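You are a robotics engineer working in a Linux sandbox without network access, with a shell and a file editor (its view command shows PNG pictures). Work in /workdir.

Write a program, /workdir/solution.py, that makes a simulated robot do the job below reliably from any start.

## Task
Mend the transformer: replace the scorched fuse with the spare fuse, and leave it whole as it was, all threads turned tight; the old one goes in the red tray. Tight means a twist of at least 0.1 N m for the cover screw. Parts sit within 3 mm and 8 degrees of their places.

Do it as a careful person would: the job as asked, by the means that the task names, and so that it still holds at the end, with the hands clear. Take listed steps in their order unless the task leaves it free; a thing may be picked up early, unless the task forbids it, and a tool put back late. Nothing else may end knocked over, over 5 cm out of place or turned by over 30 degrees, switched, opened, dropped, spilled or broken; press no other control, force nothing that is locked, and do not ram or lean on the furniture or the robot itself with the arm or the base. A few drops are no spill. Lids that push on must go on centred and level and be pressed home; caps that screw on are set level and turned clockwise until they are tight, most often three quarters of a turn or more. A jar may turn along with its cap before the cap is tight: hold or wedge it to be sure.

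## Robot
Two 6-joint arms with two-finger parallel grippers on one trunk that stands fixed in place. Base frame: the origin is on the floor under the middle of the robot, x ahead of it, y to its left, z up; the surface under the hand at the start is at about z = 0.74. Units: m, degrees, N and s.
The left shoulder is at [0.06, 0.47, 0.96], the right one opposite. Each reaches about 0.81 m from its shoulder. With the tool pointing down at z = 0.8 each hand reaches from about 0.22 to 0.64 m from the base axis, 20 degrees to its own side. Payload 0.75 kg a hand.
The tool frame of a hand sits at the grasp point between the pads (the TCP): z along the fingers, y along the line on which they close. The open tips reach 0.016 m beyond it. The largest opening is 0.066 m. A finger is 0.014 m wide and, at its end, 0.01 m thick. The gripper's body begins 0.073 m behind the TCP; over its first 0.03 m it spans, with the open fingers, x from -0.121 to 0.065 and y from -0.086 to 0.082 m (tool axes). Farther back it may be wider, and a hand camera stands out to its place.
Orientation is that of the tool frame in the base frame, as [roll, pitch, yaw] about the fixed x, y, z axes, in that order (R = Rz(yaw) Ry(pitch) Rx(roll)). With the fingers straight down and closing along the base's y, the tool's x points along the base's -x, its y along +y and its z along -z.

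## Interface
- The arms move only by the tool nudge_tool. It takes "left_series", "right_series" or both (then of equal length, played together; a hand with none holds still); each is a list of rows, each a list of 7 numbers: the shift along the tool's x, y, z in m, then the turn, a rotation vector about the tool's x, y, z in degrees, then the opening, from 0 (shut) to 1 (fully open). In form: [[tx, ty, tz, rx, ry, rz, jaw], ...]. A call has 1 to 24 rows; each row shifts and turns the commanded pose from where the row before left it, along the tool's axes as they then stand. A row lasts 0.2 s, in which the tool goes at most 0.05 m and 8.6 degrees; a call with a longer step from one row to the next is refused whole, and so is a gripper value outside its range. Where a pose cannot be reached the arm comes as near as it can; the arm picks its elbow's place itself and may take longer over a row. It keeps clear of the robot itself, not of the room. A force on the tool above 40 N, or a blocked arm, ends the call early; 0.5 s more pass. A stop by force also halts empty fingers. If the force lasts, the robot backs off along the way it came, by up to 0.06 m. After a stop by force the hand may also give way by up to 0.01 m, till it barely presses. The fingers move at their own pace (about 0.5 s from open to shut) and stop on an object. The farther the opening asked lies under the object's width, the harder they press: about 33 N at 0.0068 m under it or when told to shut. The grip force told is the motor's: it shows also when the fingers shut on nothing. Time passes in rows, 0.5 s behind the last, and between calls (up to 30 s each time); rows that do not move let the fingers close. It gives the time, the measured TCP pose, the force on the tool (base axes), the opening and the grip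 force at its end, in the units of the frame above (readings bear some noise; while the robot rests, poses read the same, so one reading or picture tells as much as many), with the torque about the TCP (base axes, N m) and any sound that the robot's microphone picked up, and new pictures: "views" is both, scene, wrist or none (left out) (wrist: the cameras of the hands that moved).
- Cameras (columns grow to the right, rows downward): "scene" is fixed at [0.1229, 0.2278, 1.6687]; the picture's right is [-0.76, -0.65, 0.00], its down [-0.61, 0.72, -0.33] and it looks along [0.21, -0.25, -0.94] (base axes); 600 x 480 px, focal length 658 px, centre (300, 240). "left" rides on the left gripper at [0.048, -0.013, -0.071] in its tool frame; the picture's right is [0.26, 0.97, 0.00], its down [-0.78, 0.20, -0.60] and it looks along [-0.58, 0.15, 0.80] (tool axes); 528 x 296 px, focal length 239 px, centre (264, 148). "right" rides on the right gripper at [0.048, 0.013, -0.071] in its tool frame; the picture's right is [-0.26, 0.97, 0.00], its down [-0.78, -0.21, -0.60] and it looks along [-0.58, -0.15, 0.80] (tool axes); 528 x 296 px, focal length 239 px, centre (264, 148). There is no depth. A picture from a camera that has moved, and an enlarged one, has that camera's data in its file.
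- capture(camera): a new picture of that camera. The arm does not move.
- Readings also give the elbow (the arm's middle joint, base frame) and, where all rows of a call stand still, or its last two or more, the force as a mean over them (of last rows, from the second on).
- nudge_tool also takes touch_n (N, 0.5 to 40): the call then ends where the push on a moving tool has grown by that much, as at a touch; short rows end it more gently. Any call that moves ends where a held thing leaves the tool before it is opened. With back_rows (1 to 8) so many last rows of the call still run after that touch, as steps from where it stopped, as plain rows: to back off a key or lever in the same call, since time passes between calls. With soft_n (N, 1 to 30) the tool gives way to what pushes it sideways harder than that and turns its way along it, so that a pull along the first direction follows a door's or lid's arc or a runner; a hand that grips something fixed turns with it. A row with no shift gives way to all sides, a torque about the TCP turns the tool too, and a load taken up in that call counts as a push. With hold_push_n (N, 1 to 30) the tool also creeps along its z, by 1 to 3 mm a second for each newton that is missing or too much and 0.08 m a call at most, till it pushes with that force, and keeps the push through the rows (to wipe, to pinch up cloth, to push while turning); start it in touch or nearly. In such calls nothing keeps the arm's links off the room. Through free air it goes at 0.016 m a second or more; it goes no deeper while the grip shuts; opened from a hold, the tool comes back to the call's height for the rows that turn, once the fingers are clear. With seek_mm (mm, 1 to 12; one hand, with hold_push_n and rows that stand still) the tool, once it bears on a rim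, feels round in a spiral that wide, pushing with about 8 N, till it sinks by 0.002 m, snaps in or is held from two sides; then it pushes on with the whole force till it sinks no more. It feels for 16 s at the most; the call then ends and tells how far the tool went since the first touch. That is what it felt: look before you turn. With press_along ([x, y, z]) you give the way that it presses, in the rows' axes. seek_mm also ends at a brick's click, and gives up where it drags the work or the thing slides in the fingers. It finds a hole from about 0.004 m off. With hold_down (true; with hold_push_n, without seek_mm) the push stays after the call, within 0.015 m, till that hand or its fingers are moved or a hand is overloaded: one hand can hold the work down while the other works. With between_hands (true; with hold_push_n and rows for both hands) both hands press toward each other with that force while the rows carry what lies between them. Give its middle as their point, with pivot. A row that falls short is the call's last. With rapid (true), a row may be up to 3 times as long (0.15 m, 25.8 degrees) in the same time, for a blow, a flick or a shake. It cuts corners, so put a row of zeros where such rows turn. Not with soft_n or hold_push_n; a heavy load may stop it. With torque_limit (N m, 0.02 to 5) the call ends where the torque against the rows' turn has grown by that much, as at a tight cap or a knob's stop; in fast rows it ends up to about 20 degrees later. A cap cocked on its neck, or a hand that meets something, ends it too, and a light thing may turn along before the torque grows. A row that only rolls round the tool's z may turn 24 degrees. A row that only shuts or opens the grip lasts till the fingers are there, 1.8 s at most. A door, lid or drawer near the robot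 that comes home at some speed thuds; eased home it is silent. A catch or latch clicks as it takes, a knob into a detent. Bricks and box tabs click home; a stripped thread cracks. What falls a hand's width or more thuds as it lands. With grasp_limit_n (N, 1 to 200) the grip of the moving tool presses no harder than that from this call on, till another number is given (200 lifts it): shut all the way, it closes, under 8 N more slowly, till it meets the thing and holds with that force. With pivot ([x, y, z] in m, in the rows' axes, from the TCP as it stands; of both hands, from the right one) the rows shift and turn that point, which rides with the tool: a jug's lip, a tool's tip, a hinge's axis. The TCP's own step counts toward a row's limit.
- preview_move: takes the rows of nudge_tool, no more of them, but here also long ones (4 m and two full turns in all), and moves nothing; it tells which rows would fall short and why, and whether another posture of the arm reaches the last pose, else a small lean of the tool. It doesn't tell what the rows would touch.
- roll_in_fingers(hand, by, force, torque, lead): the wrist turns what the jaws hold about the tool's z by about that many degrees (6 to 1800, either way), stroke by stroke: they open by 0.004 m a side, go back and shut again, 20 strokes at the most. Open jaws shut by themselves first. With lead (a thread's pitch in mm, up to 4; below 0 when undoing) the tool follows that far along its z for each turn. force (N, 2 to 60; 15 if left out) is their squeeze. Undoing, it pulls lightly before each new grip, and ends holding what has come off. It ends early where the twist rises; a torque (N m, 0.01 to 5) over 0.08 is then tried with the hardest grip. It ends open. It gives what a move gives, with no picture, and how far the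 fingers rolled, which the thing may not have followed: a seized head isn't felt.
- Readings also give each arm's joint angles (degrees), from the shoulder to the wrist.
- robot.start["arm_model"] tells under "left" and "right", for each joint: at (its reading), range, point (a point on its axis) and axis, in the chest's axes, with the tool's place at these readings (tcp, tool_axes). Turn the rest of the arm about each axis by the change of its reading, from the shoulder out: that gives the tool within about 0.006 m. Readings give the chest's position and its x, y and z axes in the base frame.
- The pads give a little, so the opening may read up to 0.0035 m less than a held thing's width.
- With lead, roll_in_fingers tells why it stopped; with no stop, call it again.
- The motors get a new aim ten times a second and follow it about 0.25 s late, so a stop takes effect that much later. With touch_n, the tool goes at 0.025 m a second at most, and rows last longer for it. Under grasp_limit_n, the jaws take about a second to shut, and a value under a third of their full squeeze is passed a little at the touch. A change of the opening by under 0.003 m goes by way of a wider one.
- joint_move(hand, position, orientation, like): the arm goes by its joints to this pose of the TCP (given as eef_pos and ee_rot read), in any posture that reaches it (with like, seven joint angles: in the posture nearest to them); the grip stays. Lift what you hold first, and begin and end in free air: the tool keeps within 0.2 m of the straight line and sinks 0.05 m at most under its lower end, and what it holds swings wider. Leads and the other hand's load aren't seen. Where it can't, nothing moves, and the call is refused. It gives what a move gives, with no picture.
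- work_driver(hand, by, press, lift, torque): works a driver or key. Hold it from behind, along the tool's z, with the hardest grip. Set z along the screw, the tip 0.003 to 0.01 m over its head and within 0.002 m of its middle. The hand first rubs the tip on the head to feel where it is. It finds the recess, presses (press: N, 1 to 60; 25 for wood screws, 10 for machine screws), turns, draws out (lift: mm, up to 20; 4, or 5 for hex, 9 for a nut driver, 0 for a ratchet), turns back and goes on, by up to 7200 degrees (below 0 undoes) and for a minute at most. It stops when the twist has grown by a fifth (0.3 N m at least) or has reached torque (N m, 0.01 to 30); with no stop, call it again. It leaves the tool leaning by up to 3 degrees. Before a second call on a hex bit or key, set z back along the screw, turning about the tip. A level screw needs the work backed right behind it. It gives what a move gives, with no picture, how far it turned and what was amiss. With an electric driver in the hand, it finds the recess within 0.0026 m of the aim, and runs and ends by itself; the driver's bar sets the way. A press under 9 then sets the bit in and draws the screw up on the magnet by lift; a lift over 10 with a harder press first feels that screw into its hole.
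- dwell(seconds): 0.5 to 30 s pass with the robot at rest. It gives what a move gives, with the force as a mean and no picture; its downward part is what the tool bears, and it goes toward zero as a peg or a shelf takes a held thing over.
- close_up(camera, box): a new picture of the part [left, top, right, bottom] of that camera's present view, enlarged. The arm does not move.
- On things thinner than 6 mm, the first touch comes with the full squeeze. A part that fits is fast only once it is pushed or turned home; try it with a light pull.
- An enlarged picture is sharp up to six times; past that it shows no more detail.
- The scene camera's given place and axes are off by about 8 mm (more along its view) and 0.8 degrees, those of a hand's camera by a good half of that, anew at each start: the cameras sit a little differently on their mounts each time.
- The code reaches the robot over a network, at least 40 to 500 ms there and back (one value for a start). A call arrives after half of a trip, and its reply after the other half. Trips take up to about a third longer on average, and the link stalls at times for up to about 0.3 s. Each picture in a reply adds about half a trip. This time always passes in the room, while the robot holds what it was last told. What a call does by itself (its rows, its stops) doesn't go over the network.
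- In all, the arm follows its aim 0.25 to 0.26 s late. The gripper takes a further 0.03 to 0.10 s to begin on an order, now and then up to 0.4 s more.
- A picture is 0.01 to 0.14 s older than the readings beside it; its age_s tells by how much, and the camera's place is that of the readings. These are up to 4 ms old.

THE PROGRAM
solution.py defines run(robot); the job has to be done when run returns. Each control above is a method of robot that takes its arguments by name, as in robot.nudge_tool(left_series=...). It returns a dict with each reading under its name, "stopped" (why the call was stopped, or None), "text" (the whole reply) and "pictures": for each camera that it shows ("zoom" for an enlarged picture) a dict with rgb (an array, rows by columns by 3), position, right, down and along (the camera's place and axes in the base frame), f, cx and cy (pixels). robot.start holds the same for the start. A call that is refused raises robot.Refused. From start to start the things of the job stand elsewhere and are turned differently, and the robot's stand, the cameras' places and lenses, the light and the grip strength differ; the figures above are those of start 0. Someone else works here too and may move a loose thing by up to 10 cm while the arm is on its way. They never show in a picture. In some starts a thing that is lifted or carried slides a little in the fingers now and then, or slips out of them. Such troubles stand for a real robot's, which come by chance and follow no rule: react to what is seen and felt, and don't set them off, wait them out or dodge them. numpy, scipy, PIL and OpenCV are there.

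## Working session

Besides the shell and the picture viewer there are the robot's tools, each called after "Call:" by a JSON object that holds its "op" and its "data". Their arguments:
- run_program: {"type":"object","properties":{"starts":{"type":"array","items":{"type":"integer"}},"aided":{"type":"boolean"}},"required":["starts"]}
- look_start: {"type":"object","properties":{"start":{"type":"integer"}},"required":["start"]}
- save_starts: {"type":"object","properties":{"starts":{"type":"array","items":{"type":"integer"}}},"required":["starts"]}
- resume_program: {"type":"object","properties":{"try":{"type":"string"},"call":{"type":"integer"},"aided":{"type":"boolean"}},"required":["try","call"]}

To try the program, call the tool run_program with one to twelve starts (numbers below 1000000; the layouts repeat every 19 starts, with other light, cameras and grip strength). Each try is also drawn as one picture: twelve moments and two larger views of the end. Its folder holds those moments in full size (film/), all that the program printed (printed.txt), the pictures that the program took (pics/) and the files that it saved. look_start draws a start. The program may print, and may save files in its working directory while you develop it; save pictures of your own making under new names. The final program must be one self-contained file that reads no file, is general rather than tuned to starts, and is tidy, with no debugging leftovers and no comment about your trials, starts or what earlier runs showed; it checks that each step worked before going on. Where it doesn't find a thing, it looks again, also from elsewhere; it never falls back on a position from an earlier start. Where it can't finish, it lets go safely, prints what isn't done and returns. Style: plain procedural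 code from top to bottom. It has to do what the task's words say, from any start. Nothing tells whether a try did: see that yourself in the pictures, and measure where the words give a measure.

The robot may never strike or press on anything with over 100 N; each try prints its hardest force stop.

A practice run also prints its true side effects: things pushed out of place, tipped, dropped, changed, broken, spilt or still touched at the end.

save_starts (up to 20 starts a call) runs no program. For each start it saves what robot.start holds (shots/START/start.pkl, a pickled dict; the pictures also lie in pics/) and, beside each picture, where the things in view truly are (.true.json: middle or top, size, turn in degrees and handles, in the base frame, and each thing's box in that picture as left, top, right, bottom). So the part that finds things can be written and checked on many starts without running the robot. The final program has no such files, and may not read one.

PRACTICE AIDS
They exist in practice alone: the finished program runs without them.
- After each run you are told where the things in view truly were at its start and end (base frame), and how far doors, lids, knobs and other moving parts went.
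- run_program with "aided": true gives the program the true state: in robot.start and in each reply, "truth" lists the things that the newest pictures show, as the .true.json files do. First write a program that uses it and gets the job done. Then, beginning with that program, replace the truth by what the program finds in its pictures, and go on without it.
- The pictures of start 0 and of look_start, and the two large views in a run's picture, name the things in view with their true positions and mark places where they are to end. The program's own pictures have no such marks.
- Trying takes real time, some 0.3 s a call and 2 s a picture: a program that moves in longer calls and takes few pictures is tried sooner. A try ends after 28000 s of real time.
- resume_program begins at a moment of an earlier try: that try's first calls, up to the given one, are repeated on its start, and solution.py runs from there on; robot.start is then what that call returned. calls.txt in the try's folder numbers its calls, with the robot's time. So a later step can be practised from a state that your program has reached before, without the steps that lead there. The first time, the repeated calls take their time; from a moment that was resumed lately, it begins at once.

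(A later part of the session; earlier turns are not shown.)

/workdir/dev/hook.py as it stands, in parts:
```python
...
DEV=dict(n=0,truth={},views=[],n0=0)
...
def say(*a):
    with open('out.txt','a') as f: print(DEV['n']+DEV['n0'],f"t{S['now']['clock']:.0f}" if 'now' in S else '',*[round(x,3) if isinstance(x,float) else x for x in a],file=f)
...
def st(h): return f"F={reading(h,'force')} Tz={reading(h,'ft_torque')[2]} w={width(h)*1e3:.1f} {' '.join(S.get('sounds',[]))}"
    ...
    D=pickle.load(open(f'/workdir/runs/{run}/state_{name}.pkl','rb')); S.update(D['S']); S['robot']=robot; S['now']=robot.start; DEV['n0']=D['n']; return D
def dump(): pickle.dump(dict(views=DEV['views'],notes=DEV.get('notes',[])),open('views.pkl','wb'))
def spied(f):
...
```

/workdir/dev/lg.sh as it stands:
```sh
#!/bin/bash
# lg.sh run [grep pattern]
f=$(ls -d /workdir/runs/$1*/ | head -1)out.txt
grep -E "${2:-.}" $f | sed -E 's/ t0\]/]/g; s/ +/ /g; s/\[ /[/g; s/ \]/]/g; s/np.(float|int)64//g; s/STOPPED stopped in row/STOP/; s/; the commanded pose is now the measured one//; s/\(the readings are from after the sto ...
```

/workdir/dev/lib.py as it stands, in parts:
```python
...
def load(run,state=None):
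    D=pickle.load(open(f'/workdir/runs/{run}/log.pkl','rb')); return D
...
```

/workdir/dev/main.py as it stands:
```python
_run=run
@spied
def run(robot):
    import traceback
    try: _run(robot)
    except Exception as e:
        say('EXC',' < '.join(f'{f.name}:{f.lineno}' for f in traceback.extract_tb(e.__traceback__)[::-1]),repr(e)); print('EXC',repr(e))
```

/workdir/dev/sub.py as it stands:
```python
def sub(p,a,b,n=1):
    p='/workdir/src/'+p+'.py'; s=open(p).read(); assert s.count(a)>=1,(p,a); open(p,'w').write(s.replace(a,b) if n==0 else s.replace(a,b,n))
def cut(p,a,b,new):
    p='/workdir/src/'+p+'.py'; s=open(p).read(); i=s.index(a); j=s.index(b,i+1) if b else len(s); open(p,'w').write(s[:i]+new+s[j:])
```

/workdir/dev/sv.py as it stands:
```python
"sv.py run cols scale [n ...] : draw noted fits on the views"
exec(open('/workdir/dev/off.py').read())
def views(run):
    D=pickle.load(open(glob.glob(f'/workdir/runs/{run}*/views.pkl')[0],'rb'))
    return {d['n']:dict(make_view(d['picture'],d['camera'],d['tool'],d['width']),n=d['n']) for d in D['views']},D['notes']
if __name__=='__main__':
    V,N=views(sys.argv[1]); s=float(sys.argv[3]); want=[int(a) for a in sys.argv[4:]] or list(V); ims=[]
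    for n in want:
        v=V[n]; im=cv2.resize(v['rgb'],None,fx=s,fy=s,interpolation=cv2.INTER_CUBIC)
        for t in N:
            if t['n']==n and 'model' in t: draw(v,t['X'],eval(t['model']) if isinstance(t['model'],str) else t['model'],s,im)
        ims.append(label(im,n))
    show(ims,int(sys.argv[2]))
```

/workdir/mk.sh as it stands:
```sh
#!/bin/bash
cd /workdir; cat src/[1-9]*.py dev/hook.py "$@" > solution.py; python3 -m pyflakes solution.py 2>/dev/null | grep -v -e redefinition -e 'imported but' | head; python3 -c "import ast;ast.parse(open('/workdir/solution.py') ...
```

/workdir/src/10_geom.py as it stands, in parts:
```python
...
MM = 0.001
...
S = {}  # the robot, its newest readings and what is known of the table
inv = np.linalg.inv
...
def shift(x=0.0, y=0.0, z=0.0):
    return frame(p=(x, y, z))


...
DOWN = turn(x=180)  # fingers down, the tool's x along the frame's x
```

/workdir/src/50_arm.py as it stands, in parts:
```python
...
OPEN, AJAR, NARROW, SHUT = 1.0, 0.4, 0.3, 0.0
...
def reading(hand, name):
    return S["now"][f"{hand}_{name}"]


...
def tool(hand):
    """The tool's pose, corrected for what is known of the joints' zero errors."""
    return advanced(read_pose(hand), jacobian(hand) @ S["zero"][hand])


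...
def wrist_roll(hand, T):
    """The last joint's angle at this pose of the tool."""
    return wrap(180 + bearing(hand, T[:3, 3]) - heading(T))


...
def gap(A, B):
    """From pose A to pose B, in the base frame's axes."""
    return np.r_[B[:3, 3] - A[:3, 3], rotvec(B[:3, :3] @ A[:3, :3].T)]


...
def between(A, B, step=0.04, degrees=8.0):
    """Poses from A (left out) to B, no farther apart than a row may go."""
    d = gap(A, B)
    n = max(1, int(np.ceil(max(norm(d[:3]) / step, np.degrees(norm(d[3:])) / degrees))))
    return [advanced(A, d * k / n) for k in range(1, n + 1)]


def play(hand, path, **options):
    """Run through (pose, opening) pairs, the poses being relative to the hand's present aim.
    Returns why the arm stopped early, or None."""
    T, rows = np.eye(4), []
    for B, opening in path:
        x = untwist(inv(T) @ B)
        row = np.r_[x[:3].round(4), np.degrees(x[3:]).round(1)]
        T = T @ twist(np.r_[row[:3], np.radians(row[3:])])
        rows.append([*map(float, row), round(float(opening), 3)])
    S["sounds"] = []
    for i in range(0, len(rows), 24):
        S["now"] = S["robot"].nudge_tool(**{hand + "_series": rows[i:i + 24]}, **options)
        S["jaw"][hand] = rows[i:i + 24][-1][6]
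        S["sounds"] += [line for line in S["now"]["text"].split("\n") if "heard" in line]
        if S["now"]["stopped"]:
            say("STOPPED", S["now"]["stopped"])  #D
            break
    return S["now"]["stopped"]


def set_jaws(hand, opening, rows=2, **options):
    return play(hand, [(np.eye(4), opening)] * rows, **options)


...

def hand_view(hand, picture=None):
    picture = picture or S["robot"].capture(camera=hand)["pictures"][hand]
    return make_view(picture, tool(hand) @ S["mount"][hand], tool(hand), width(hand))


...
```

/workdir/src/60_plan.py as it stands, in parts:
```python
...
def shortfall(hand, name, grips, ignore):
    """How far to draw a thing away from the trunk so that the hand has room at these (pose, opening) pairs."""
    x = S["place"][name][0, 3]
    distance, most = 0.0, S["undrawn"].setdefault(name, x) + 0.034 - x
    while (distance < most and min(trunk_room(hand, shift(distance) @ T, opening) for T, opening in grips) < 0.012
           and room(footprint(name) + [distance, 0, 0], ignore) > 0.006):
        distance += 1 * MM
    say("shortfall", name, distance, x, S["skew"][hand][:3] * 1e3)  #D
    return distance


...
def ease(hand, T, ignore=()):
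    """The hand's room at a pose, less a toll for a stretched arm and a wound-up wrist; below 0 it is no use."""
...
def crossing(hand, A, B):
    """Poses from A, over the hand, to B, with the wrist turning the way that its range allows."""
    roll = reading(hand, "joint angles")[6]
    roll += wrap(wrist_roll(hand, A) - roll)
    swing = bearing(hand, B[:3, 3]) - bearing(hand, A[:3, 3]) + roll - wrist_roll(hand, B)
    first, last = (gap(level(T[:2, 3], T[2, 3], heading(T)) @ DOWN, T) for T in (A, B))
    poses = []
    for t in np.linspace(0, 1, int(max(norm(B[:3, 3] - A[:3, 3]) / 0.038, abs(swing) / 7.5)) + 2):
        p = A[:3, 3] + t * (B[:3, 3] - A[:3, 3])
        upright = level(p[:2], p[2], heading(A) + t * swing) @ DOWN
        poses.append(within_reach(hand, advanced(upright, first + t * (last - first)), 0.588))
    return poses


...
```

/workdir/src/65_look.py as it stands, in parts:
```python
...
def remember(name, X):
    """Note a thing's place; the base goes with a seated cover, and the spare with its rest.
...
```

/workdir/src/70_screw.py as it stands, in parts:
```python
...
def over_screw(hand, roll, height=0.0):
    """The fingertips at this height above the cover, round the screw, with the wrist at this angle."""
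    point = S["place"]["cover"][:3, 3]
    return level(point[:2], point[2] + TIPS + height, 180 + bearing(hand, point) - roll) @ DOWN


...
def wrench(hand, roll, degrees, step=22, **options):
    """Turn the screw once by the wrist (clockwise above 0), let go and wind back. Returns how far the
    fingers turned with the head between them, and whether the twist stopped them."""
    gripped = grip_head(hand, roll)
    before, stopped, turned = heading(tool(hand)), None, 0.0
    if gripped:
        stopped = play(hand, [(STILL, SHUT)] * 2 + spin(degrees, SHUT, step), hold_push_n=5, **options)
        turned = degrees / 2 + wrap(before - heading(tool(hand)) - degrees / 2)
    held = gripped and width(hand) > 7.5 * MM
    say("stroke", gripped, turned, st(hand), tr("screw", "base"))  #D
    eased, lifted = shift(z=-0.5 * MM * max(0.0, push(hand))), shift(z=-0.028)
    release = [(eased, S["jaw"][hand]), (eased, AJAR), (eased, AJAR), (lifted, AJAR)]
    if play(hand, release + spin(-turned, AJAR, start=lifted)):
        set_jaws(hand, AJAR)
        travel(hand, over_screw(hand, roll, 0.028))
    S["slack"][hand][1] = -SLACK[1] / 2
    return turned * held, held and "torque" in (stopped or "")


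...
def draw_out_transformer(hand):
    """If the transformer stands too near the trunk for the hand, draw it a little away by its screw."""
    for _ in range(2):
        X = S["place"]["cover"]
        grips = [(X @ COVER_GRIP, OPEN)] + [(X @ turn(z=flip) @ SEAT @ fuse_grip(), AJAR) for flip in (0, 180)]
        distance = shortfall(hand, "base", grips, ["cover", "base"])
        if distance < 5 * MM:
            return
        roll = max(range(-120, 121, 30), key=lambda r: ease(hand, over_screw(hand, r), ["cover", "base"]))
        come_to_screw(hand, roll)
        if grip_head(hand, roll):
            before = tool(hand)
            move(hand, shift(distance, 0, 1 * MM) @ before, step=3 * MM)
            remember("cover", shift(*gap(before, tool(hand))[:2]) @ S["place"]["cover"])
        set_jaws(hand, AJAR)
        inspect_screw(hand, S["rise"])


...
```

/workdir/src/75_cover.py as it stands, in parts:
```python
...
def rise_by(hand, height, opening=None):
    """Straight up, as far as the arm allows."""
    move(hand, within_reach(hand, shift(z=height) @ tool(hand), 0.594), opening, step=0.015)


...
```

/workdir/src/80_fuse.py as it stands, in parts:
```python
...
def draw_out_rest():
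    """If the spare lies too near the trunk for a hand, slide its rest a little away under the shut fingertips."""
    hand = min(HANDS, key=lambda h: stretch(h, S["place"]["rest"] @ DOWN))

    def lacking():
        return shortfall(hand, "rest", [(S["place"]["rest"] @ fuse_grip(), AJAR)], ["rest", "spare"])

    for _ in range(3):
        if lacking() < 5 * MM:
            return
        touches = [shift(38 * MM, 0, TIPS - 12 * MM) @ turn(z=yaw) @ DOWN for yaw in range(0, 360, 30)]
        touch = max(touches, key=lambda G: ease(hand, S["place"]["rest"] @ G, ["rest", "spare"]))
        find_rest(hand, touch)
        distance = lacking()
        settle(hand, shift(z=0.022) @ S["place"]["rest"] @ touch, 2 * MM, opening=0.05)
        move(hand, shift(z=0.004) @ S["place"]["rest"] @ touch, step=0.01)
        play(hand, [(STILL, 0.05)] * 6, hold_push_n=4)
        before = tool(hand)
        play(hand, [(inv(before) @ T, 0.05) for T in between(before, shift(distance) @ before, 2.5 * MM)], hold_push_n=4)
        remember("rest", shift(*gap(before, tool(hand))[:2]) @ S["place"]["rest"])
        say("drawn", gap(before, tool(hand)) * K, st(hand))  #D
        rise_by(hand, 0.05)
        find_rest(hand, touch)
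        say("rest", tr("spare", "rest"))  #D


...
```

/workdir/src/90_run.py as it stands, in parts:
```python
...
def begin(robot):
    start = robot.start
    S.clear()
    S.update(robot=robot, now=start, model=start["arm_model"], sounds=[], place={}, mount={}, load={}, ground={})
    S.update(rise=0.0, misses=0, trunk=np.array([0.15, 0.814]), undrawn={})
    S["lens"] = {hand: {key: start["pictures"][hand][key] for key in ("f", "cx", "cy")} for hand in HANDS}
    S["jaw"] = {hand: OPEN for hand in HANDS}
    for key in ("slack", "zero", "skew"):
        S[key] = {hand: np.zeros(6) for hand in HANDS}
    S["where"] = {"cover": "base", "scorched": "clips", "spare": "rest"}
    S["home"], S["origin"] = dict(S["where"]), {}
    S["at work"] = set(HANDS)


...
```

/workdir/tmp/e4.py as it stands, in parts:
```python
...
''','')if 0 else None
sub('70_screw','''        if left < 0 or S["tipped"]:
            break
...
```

Call:
{"op": "run_program", "data": {"starts": [54,56,52,51], "aided": true}}

```text
start 54: the program ran to its end; ended at 844 s after 599 calls; force stops 0; side effects: none; picture: runs/045_start54/film.png
truly, at the start (base frame, m): transformer base middle [0.228, -0.049, 0.768], turned -83.0 degrees; blue transformer cover middle [0.226, -0.036, 0.772], turned -83.0 degrees; spare fuse middle [0.382, 0.23, 0.764], turned -110.0 degrees; cover screw middle [0.226, -0.036, 0.796], turned -83.0 degrees; red tray top [0.371, 0.047, 0.744], turned -148.0 degrees; orange screwdriver middle [0.299, -0.253, 0.85], turned -77.0 degrees; wooden fuse rest middle [0.376, 0.213, 0.751], turned -110.0 degrees; wooden tool stand middle [0.298, -0.248, 0.773], turned -71.0 degrees; red tray middle [0.371, 0.047, 0.752], turned -148.0 degrees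; transformer leaflet middle [0.602, 0.091, 0.873], turned -96.0 degrees
truly, at the end (base frame, m): transformer base middle [0.229, -0.049, 0.768], turned -84.0 degrees; blue transformer cover middle [0.227, -0.035, 0.772], turned -84.0 degrees; cover screw middle [0.227, -0.035, 0.796], turned 146.0 degrees; scorched fuse middle [0.374, 0.048, 0.749], turned -55.0 degrees; red tray top [0.371, 0.047, 0.744], turned -148.0 degrees; red tray middle [0.371, 0.047, 0.752], turned -148.0 degrees; orange screwdriver middle [0.299, -0.253, 0.85], turned -77.0 degrees; wooden tool stand middle [0.298, -0.248, 0.773], turned -71.0 degrees; wooden fuse rest middle [0.375, 0.214, 0.751], turned -109.0 degrees; transformer leaflet middle [0.602, 0.091, 0.873], turned -96.0 degrees
open_transformer: the cover is not where it was

start 56: the program ran to its end; ended at 780 s after 445 calls; force stops 0; side effects: none; picture: runs/045_start56/film.png
truly, at the start (base frame, m): transformer base middle [0.35, -0.175, 0.768], turned -81.0 degrees; blue transformer cover middle [0.348, -0.161, 0.772], turned -81.0 degrees; spare fuse middle [0.202, 0.078, 0.764], turned -53.0 degrees; cover screw middle [0.348, -0.161, 0.796], turned -81.0 degrees; red tray top [0.345, 0.021, 0.744], turned 81.0 degrees; red tray middle [0.345, 0.021, 0.752], turned 81.0 degrees; orange screwdriver middle [0.339, -0.375, 0.85], turned -74.0 degrees; wooden fuse rest middle [0.214, 0.064, 0.751], turned -53.0 degrees; wooden tool stand middle [0.337, -0.37, 0.773], turned -68.0 degrees; transformer leaflet middle [0.597, -0.15, 0.873], turned -98.0 degrees
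truly, at the end (base frame, m): transformer base middle [0.358, -0.179, 0.768], turned -73.0 degrees; blue transformer cover middle [0.273, -0.231, 0.767], turned -73.0 degrees; spare fuse middle [0.236, 0.074, 0.764], turned -51.0 degrees; cover screw middle [0.273, -0.23, 0.791], turned 44.0 degrees; scorched fuse middle [0.346, 0.023, 0.749], turned -125.0 degrees; red tray top [0.345, 0.021, 0.744], turned 81.0 degrees; wooden fuse rest middle [0.248, 0.061, 0.751], turned -51.0 degrees; red tray middle [0.345, 0.021, 0.752], turned 81.0 degrees; orange screwdriver middle [0.339, -0.375, 0.85], turned -74.0 degrees; wooden tool stand middle [0.337, -0.37, 0.773], turned -68.0 degrees
truly, parts that move: brown mailer right inner wall turns from 90 (shut) to 0 (open) degrees: 0 at the start, 0 to 0 on the way, 0 at the end; brown mailer right wall top turns from 90 (shut) to 0 (open) degrees: 0 at the start, 0 to 0 on the way, 0 at the end
fit_spare: the fingers missed the spare fuse
fit_spare: the fingers missed the spare fuse
fit_spare: the fingers missed the spare fuse
fit_spare: the fingers missed the spare fuse
fit_spare: the fingers missed the spare fuse
fit_spare: the fingers missed the spare fuse
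Not done: fit the spare fuse; put the cover back; tighten the cover screw

start 52: the program ran to its end; ended at 775 s after 447 calls; force stops 0; side effects: none; picture: runs/045_start52/film.png
truly, at the start (base frame, m): transformer base middle [0.408, -0.093, 0.768], turned -114.0 degrees; blue transformer cover middle [0.414, -0.08, 0.772], turned -114.0 degrees; spare fuse middle [0.403, 0.129, 0.764], turned -84.0 degrees; cover screw middle [0.414, -0.08, 0.796], turned -114.0 degrees; red tray top [0.274, 0.178, 0.744], turned -1.0 degrees; orange screwdriver middle [0.43, -0.301, 0.85], turned -122.0 degrees; red tray middle [0.274, 0.178, 0.752], turned -1.0 degrees; wooden fuse rest middle [0.406, 0.111, 0.751], turned -84.0 degrees; wooden tool stand middle [0.433, -0.296, 0.773], turned -116.0 degrees; transformer leaflet middle [0.674, -0.037, 0.873], turned -109.0 degrees
truly, at the end (base frame, m): transformer base middle [0.405, -0.097, 0.768], turned -115.0 degrees; blue transformer cover middle [0.411, -0.084, 0.772], turned -115.0 degrees; spare fuse middle [0.396, -0.117, 0.772], turned -115.0 degrees; cover screw middle [0.411, -0.084, 0.796], turned -31.0 degrees; scorched fuse middle [0.306, 0.167, 0.749], turned -149.0 degrees; red tray top [0.274, 0.178, 0.744], turned -1.0 degrees; orange screwdriver middle [0.43, -0.301, 0.85], turned -122.0 degrees; wooden tool stand middle [0.433, -0.296, 0.773], turned -116.0 degrees; red tray middle [0.274, 0.178, 0.752], turned -1.0 degrees; wooden fuse rest middle [0.403, 0.111, 0.751], turned -84.0 degrees; cream cord switch middle [0.47, 0.6, 0.748], turned -20.0 degrees

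start 51: the program ran to its end; ended at 710 s after 462 calls; force stops 0; side effects: none; picture: runs/045_start51/film.png
truly, at the start (base frame, m): transformer base middle [0.284, -0.315, 0.768], turned -72.0 degrees; blue transformer cover middle [0.279, -0.302, 0.772], turned -72.0 degrees; spare fuse middle [0.224, -0.074, 0.764], turned -97.0 degrees; cover screw middle [0.279, -0.302, 0.796], turned -72.0 degrees; red tray top [0.44, -0.02, 0.744], turned -90.0 degrees; wooden fuse rest middle [0.223, -0.092, 0.751], turned -97.0 degrees; red tray middle [0.44, -0.02, 0.752], turned -90.0 degrees; orange screwdriver middle [0.445, -0.488, 0.85], turned -122.0 degrees; wooden tool stand middle [0.448, -0.483, 0.773], turned -116.0 degrees; transformer leaflet middle [0.649, -0.125, 0.873], turned -77.0 degrees
truly, at the end (base frame, m): transformer base middle [0.285, -0.312, 0.768], turned -75.0 degrees; blue transformer cover middle [0.281, -0.299, 0.772], turned -75.0 degrees; spare fuse middle [0.29, -0.334, 0.772], turned -75.0 degrees; cover screw middle [0.281, -0.299, 0.796], turned -28.0 degrees; scorched fuse middle [0.441, -0.008, 0.749], turned -127.0 degrees; red tray top [0.44, -0.02, 0.744], turned -90.0 degrees; orange screwdriver middle [0.445, -0.488, 0.85], turned -122.0 degrees; wooden tool stand middle [0.448, -0.483, 0.773], turned -116.0 degrees; brown mailer right inner wall middle [0.345, 0.581, 0.741], turned to 0.0 degrees (shut 90.0, open 0.0); cream cord switch middle [0.47, 0.5, 0.748], turned -20.0 degrees; wooden fuse rest middle [0.249, -0.088, 0.751], turned -95.0 degrees; brown mailer right wall top middle [0.345, 0.62, 0.741], turned to 0.0 degrees (shut 90.0, open 0.0); brown mailer right front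 ear middle [0.248, 0.672, 0.741], turned to -0.0 degrees (shut 90.0, open 0.0); brown mailer right outer wall middle [0.345, 0.66, 0.741], turned to -0.0 degrees (shut 90.0, open 0.0)
truly, parts that move: brown mailer right inner wall turns from 90 (shut) to 0 (open) degrees: 0 at the start, 0 to 0 on the way, 0 at the end; brown mailer right wall top turns from 90 (shut) to 0 (open) degrees: 0 at the start, 0 to 0 on the way, 0 at the end; brown mailer right front ear turns from 90 (shut) to 0 (open) degrees: -0 at the start, -0 to -0 on the way, -0 at the end; brown mailer right outer wall turns from 90 (shut) to 0 (open) degrees: -0 at the start, -0 to -0 on the way, -0 at the end
tighten_screw: the cover screw is not to be seen
```

```bash
cd /workdir; dev/lg.sh 045_start54 . 150 | sed -n '/MARK open/,$p' | grep -v -e travel -e sight | head -34; dev/lg.sh 045_start56 . 150 | sed -n '/MARK fit/,$p' | grep -E 'short|drawn|rest |at fuse|TROUBLE|relay' | head -16
```

```text
15 t23 MARK open_transformer
17 t38 recognise cover [(0.71), (0.28)] [.22 -.03 .8]
19 t40 locate .932 [3. -4.6 3.7 2.5 -1. .7]
20 t40 inspect -.399 [.5 -.72] [screw [.226, -.036, .796] y-83] [cover [.226, -.036, .772] y-83]
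20 t40 shortfall base .015 .238 [9.11 -1.69 -.]
22 t43 locate .576 [-3. 3.3 .1 -.3 -3. 1.4]
24 t44 locate .339 [1.1 -1. . . . -3.1]
27 t49 feel .958 F=[2.6, -3.8, 7.0] Tz=-.01 w=25.8 
29 t50 locate .286 [-2. -.2 -. -. . 2.3]
29 t50 TROUBLE open_transformer the cover is not where it was [cover [.226, -.036, .772] y-83] [base [.228, -.049, .768] y-83] [screw [.226, -.036, .7
33 t56 recognise cover [(0.77), (0.3)] [.24 -.05 .8]
35 t58 locate .853 [5. -1.9 2.7 -.9 2.6 .4]
36 t58 inspect -4.779 [3.44 -.71] [screw [.226, -.036, .796] y-83] [cover [.226, -.036, .772] y-83]
36 t58 shortfall base .017 .236 [6.01 -3.45 -.53]
38 t62 locate .674 [5.9 3.2 -1. .5 .1 -.2]
40 t63 locate .318 [.5 -2.1 -. .1 .1 .3]
43 t68 feel 4.023 F=[-5.6, 13.0, 3.9] Tz=-.06 w=25.2 
45 t68 locate .362 [-.6 -.3 -. .4 . -.6]
49 t73 land [1.4 -.3 1.] F=[-4.9, 11.6, 2.9] Tz=0.02 w=26.0 
54 t81 locate .929 [.5 -2.2 -1.3 4. 1.1 .4]
55 t81 inspect 1.277 [-1.14 .19] [screw [.227, -.037, .796] y-83] [cover [.227, -.037, .772] y-83]
55 t81 shortfall base .008 .254 [20.48 3.76 -.74]
57 t84 locate .727 [-.6 .7 .1 .7 -2.2 1.2]
59 t86 locate .598 [.6 .9 . -.2 -.1 .2]
62 t90 feel .466 F=[-1.5, 4.4, 5.7] Tz=0.02 w=25.7 
64 t91 locate .515 [-.7 .1 -. -.3 -.1 .2]
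68 t96 land [1.3 .9 -.2] F=[-1.8, 6.4, 1.5] Tz=-.04 w=26.1 
73 t104 locate .914 [1.2 -2.2 -.4 -1.5 1.5 -1.4]
74 t104 inspect 1.356 [-1.08 -.06] [screw [.227, -.037, .796] y-83] [cover [.227, -.037, .772] y-83]
74 t104 stroke range ((0.069), (-120), (120))
76 t109 locate .983 [-.8 .4 1.2 -.8 -. .4]
78 t110 locate .963 [-. .2 . -. -.1 -.]
81 t114 feel .071 F=[-2.3, 4.8, 6.4] Tz=0.01 w=26.0 
83 t115 locate .948 [-1.8 2.9 . -.2 . -.1]
179 t266 shortfall rest .027 .207 [. . .]
182 t275 recognise rest [(0.73)] [.2 .07 .76]
186 t280 shortfall rest .042 .19 [-5.91 3.76 .1]
190 t290 drawn [33.47 -3.51 .09 -.25 .31 -.34] F=[-6.1, 8.5, 7.4] Tz=-.01 w=3.7 
195 t297 recognise rest [(0.46)] [.23 .07 .77]
207 t310 recognise rest [(0.53), (0.51), (0.5), (0.49), (0.15), (0.14)] [.24 .1 .75]
210 t318 recognise rest [(0.69)] [.23 .08 .76]
213 t320 rest [spare [.236, .074, .764] y-51 t9] [rest [.248, .061, .751] y-51]
213 t320 shortfall rest .003 .226 [-5.56 2.33 -.52]
213 t320 relay .007 left 0 [.26 -.06]
215 t329 recognise rest [(0.73)] [.23 .08 .76]
226 t337 at fuse [-32.03 -4.49 -69.06] F=[4.3, -11.5, -2.1] Tz=0.07 w=26.6 
230 t346 at fuse [-9.76 -28.94 -47.58] F=[4.2, -9.7, -2.9] Tz=0.24 w=26.3 
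233 t348 at fuse [-9.6 -28.87 -47.67] F=[4.4, -9.4, -2.5] Tz=0.23 w=26.3 
236 t349 at fuse [-9.57 -28.84 -47.84] F=[2.9, -6.4, -.8] Tz=0.2 w=26.3 
239 t352 TROUBLE fit_spare the fingers missed the spare fuse [cover [.273, -.231, .767] y-73] [base [.358, -.179, .768] y-73] [screw [.273, -.23, .791
```

```bash
cd /workdir; dev/lg.sh 045_start56 . 150 | awk '$1>=213 && $1<=226'; python3 dev/sv.py 045_start54 3 0.9 22 24 29 45 57 76 && cp tmp/v.png tmp/a.png; python3 - <<'E'
import pickle,numpy as np
np.set_printoptions(precision=3,suppress=True,linewidth=200)
for v in pickle.load(open('runs/045_start56/views.pkl','rb'))['views']:
    if 213<=v['n']<=236 and v['tool'] is not None: T=v['tool']; print(v['n'],T[:3,3],'x',T[:3,0],'z',T[:3,2])
E
```

```text
213 t320 locate .724 [.5 -.2 .1 .5 .4 .]
213 t320 rest [spare [.236, .074, .764] y-51 t9] [rest [.248, .061, .751] y-51]
213 t320 shortfall rest .003 .226 [-5.56 2.33 -.52]
213 t320 relay .007 left 0 [.26 -.06]
213 t320 travel left [.2 .1 .88] z .835 room .025
215 t329 recognise rest [(0.73)] [.23 .08 .76]
215 t329 travel left [.23 .08 .83] z .826 room .025
217 t331 locate .751 [.3 .1 -. 1.3 .7 -.]
217 t331 travel left [.22 .07 .81] z .82 room .024
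220 t333 locate .744 [-.3 . -.3 .1 -.1 -.1]
224 t336 locate .721 [.1 -.1 -. . .1 .1]
226 t337 locate .582 [-.8 .1 -.6 -.6 -.2 -.2]
226 t337 at fuse [-32.03 -4.49 -69.06] F=[4.3, -11.5, -2.1] Tz=0.07 w=26.6 
213 [0.251 0.05  0.835] x [ 0.429 -0.903  0.014] z [ 0.061  0.014 -0.998]
215 [0.25  0.048 0.836] x [ 0.423 -0.906  0.024] z [ 0.069  0.005 -0.998]
217 [0.249 0.048 0.836] x [ 0.412 -0.911  0.024] z [ 0.072  0.006 -0.997]
220 [0.246 0.043 0.836] x [ 0.412 -0.91   0.042] z [ 0.071 -0.014 -0.997]
224 [0.243 0.043 0.843] x [ 0.387 -0.92   0.06 ] z [ 0.093 -0.026 -0.995]
226 [0.241 0.043 0.843] x [ 0.381 -0.923  0.06 ] z [ 0.099 -0.024 -0.995]
230 [0.21  0.048 0.818] x [ 0.036 -0.998  0.042] z [ 0.3   -0.029 -0.953]
233 [0.21  0.048 0.818] x [ 0.036 -0.998  0.042] z [ 0.3   -0.029 -0.953]
236 [0.21  0.048 0.819] x [ 0.035 -0.999  0.042] z [ 0.3   -0.029 -0.953]
```

View /workdir/tmp/a.png

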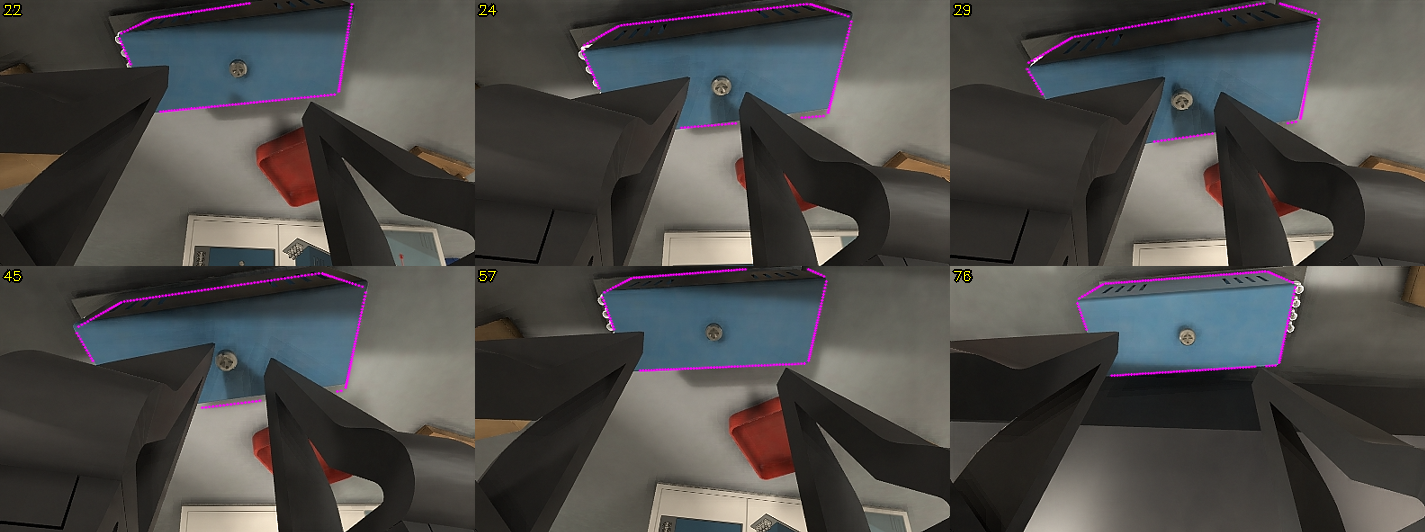

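```bash
cd /workdir; cat > tmp/e.py <<'E'
import sys; sys.path.insert(0,'dev')
from sub import *
sub('50_arm','''        if S["now"]["stopped"]:
''','''        shorts(hand)  #D
        if S["now"]["stopped"]:
''')
sub('70_screw','''        roll = max(range(-120, 121, 30), key=lambda r: ease(hand, over_screw(hand, r), ["cover", "base"]))
''','''        roll = np.clip(wrist_roll(hand, shift(*X[:3, 3]) @ DOWN), -135, 135)
''')
sub('70_screw','''            remember("cover", shift(*gap''','''            say("drawn", gap(before, tool(hand)) * K, st(hand))  #D
            remember("cover", shift(*gap''')
open('dev/hook.py','a').write('''def shorts(hand):
    for l in S['now']['text'].split('\\n'):
        if 'out of reach' in l: say('SHORT',hand,l[l.find('can:')+4:][:150],reading(hand,'joint angles'),reading(hand,'eef_pos'))
''')
E
python3 tmp/e.py; ./mk.sh dev/main.py;  dev/lg.sh 045_start51 'TROUBLE' 60
```

```text
366 t545 TROUBLE tighten_screw the cover screw is not to be 
```

Call:
{"op": "run_program", "data": {"starts": [54,56], "aided": true}}

```text
start 54: the program ran to its end; ended at 754 s after 531 calls; force stops 0; side effects: none; picture: runs/046_start54/film.png
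truly, at the start (base frame, m): transformer base middle [0.228, -0.049, 0.768], turned -83.0 degrees; blue transformer cover middle [0.226, -0.036, 0.772], turned -83.0 degrees; spare fuse middle [0.382, 0.23, 0.764], turned -110.0 degrees; cover screw middle [0.226, -0.036, 0.796], turned -83.0 degrees; red tray top [0.371, 0.047, 0.744], turned -148.0 degrees; orange screwdriver middle [0.299, -0.253, 0.85], turned -77.0 degrees; wooden fuse rest middle [0.376, 0.213, 0.751], turned -110.0 degrees; wooden tool stand middle [0.298, -0.248, 0.773], turned -71.0 degrees; red tray middle [0.371, 0.047, 0.752], turned -148.0 degrees; transformer leaflet middle [0.602, 0.091, 0.873], turned -96.0 degrees
truly, at the end (base frame, m): transformer base middle [0.226, -0.06, 0.768], turned -82.0 degrees; blue transformer cover middle [0.224, -0.046, 0.772], turned -82.0 degrees; cover screw middle [0.224, -0.046, 0.796], turned -139.0 degrees; scorched fuse middle [0.376, 0.046, 0.749], turned -56.0 degrees; red tray top [0.371, 0.047, 0.744], turned -148.0 degrees; orange screwdriver middle [0.299, -0.253, 0.85], turned -77.0 degrees; red tray middle [0.371, 0.047, 0.752], turned -148.0 degrees; wooden tool stand middle [0.298, -0.248, 0.773], turned -71.0 degrees; wooden fuse rest middle [0.376, 0.213, 0.751], turned -110.0 degrees; transformer leaflet middle [0.602, 0.091, 0.873], turned -96.0 degrees

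start 56: the program ran to its end; ended at 818 s after 488 calls; force stops 1, the hardest at 40 N; side effects: none; picture: runs/046_start56/film.png
truly, at the start (base frame, m): transformer base middle [0.35, -0.175, 0.768], turned -81.0 degrees; blue transformer cover middle [0.348, -0.161, 0.772], turned -81.0 degrees; spare fuse middle [0.202, 0.078, 0.764], turned -53.0 degrees; cover screw middle [0.348, -0.161, 0.796], turned -81.0 degrees; red tray top [0.345, 0.021, 0.744], turned 81.0 degrees; red tray middle [0.345, 0.021, 0.752], turned 81.0 degrees; orange screwdriver middle [0.339, -0.375, 0.85], turned -74.0 degrees; wooden fuse rest middle [0.214, 0.064, 0.751], turned -53.0 degrees; wooden tool stand middle [0.337, -0.37, 0.773], turned -68.0 degrees; transformer leaflet middle [0.597, -0.15, 0.873], turned -98.0 degrees
truly, at the end (base frame, m): transformer base middle [0.351, -0.176, 0.768], turned -79.0 degrees; blue transformer cover middle [0.271, -0.232, 0.767], turned -79.0 degrees; spare fuse middle [0.24, 0.075, 0.764], turned -50.0 degrees; scorched fuse middle [0.346, 0.022, 0.749], turned -126.0 degrees; red tray top [0.345, 0.021, 0.744], turned 81.0 degrees; wooden fuse rest middle [0.253, 0.062, 0.751], turned -50.0 degrees; red tray middle [0.345, 0.021, 0.752], turned 81.0 degrees; transformer leaflet middle [0.597, -0.15, 0.873], turned -98.0 degrees; wooden tool stand middle [0.337, -0.37, 0.773], turned -68.0 degrees; orange screwdriver middle [0.339, -0.375, 0.85], turned -74.0 degrees
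truly, parts that move: brown mailer right inner wall turns from 90 (shut) to 0 (open) degrees: 0 at the start, 0 to 0 on the way, 0 at the end; brown mailer right wall top turns from 90 (shut) to 0 (open) degrees: 0 at the start, 0 to 0 on the way, 0 at the end
fit_spare: the fingers missed the spare fuse
fit_spare: the fingers missed the spare fuse
fit_spare: the fingers missed the spare fuse
fit_spare: the fingers missed the spare fuse
fit_spare: the rest is not where it was
fit_spare: the spare is not where it was
Not done: fit the spare fuse; put the cover back; tighten the cover screw
```

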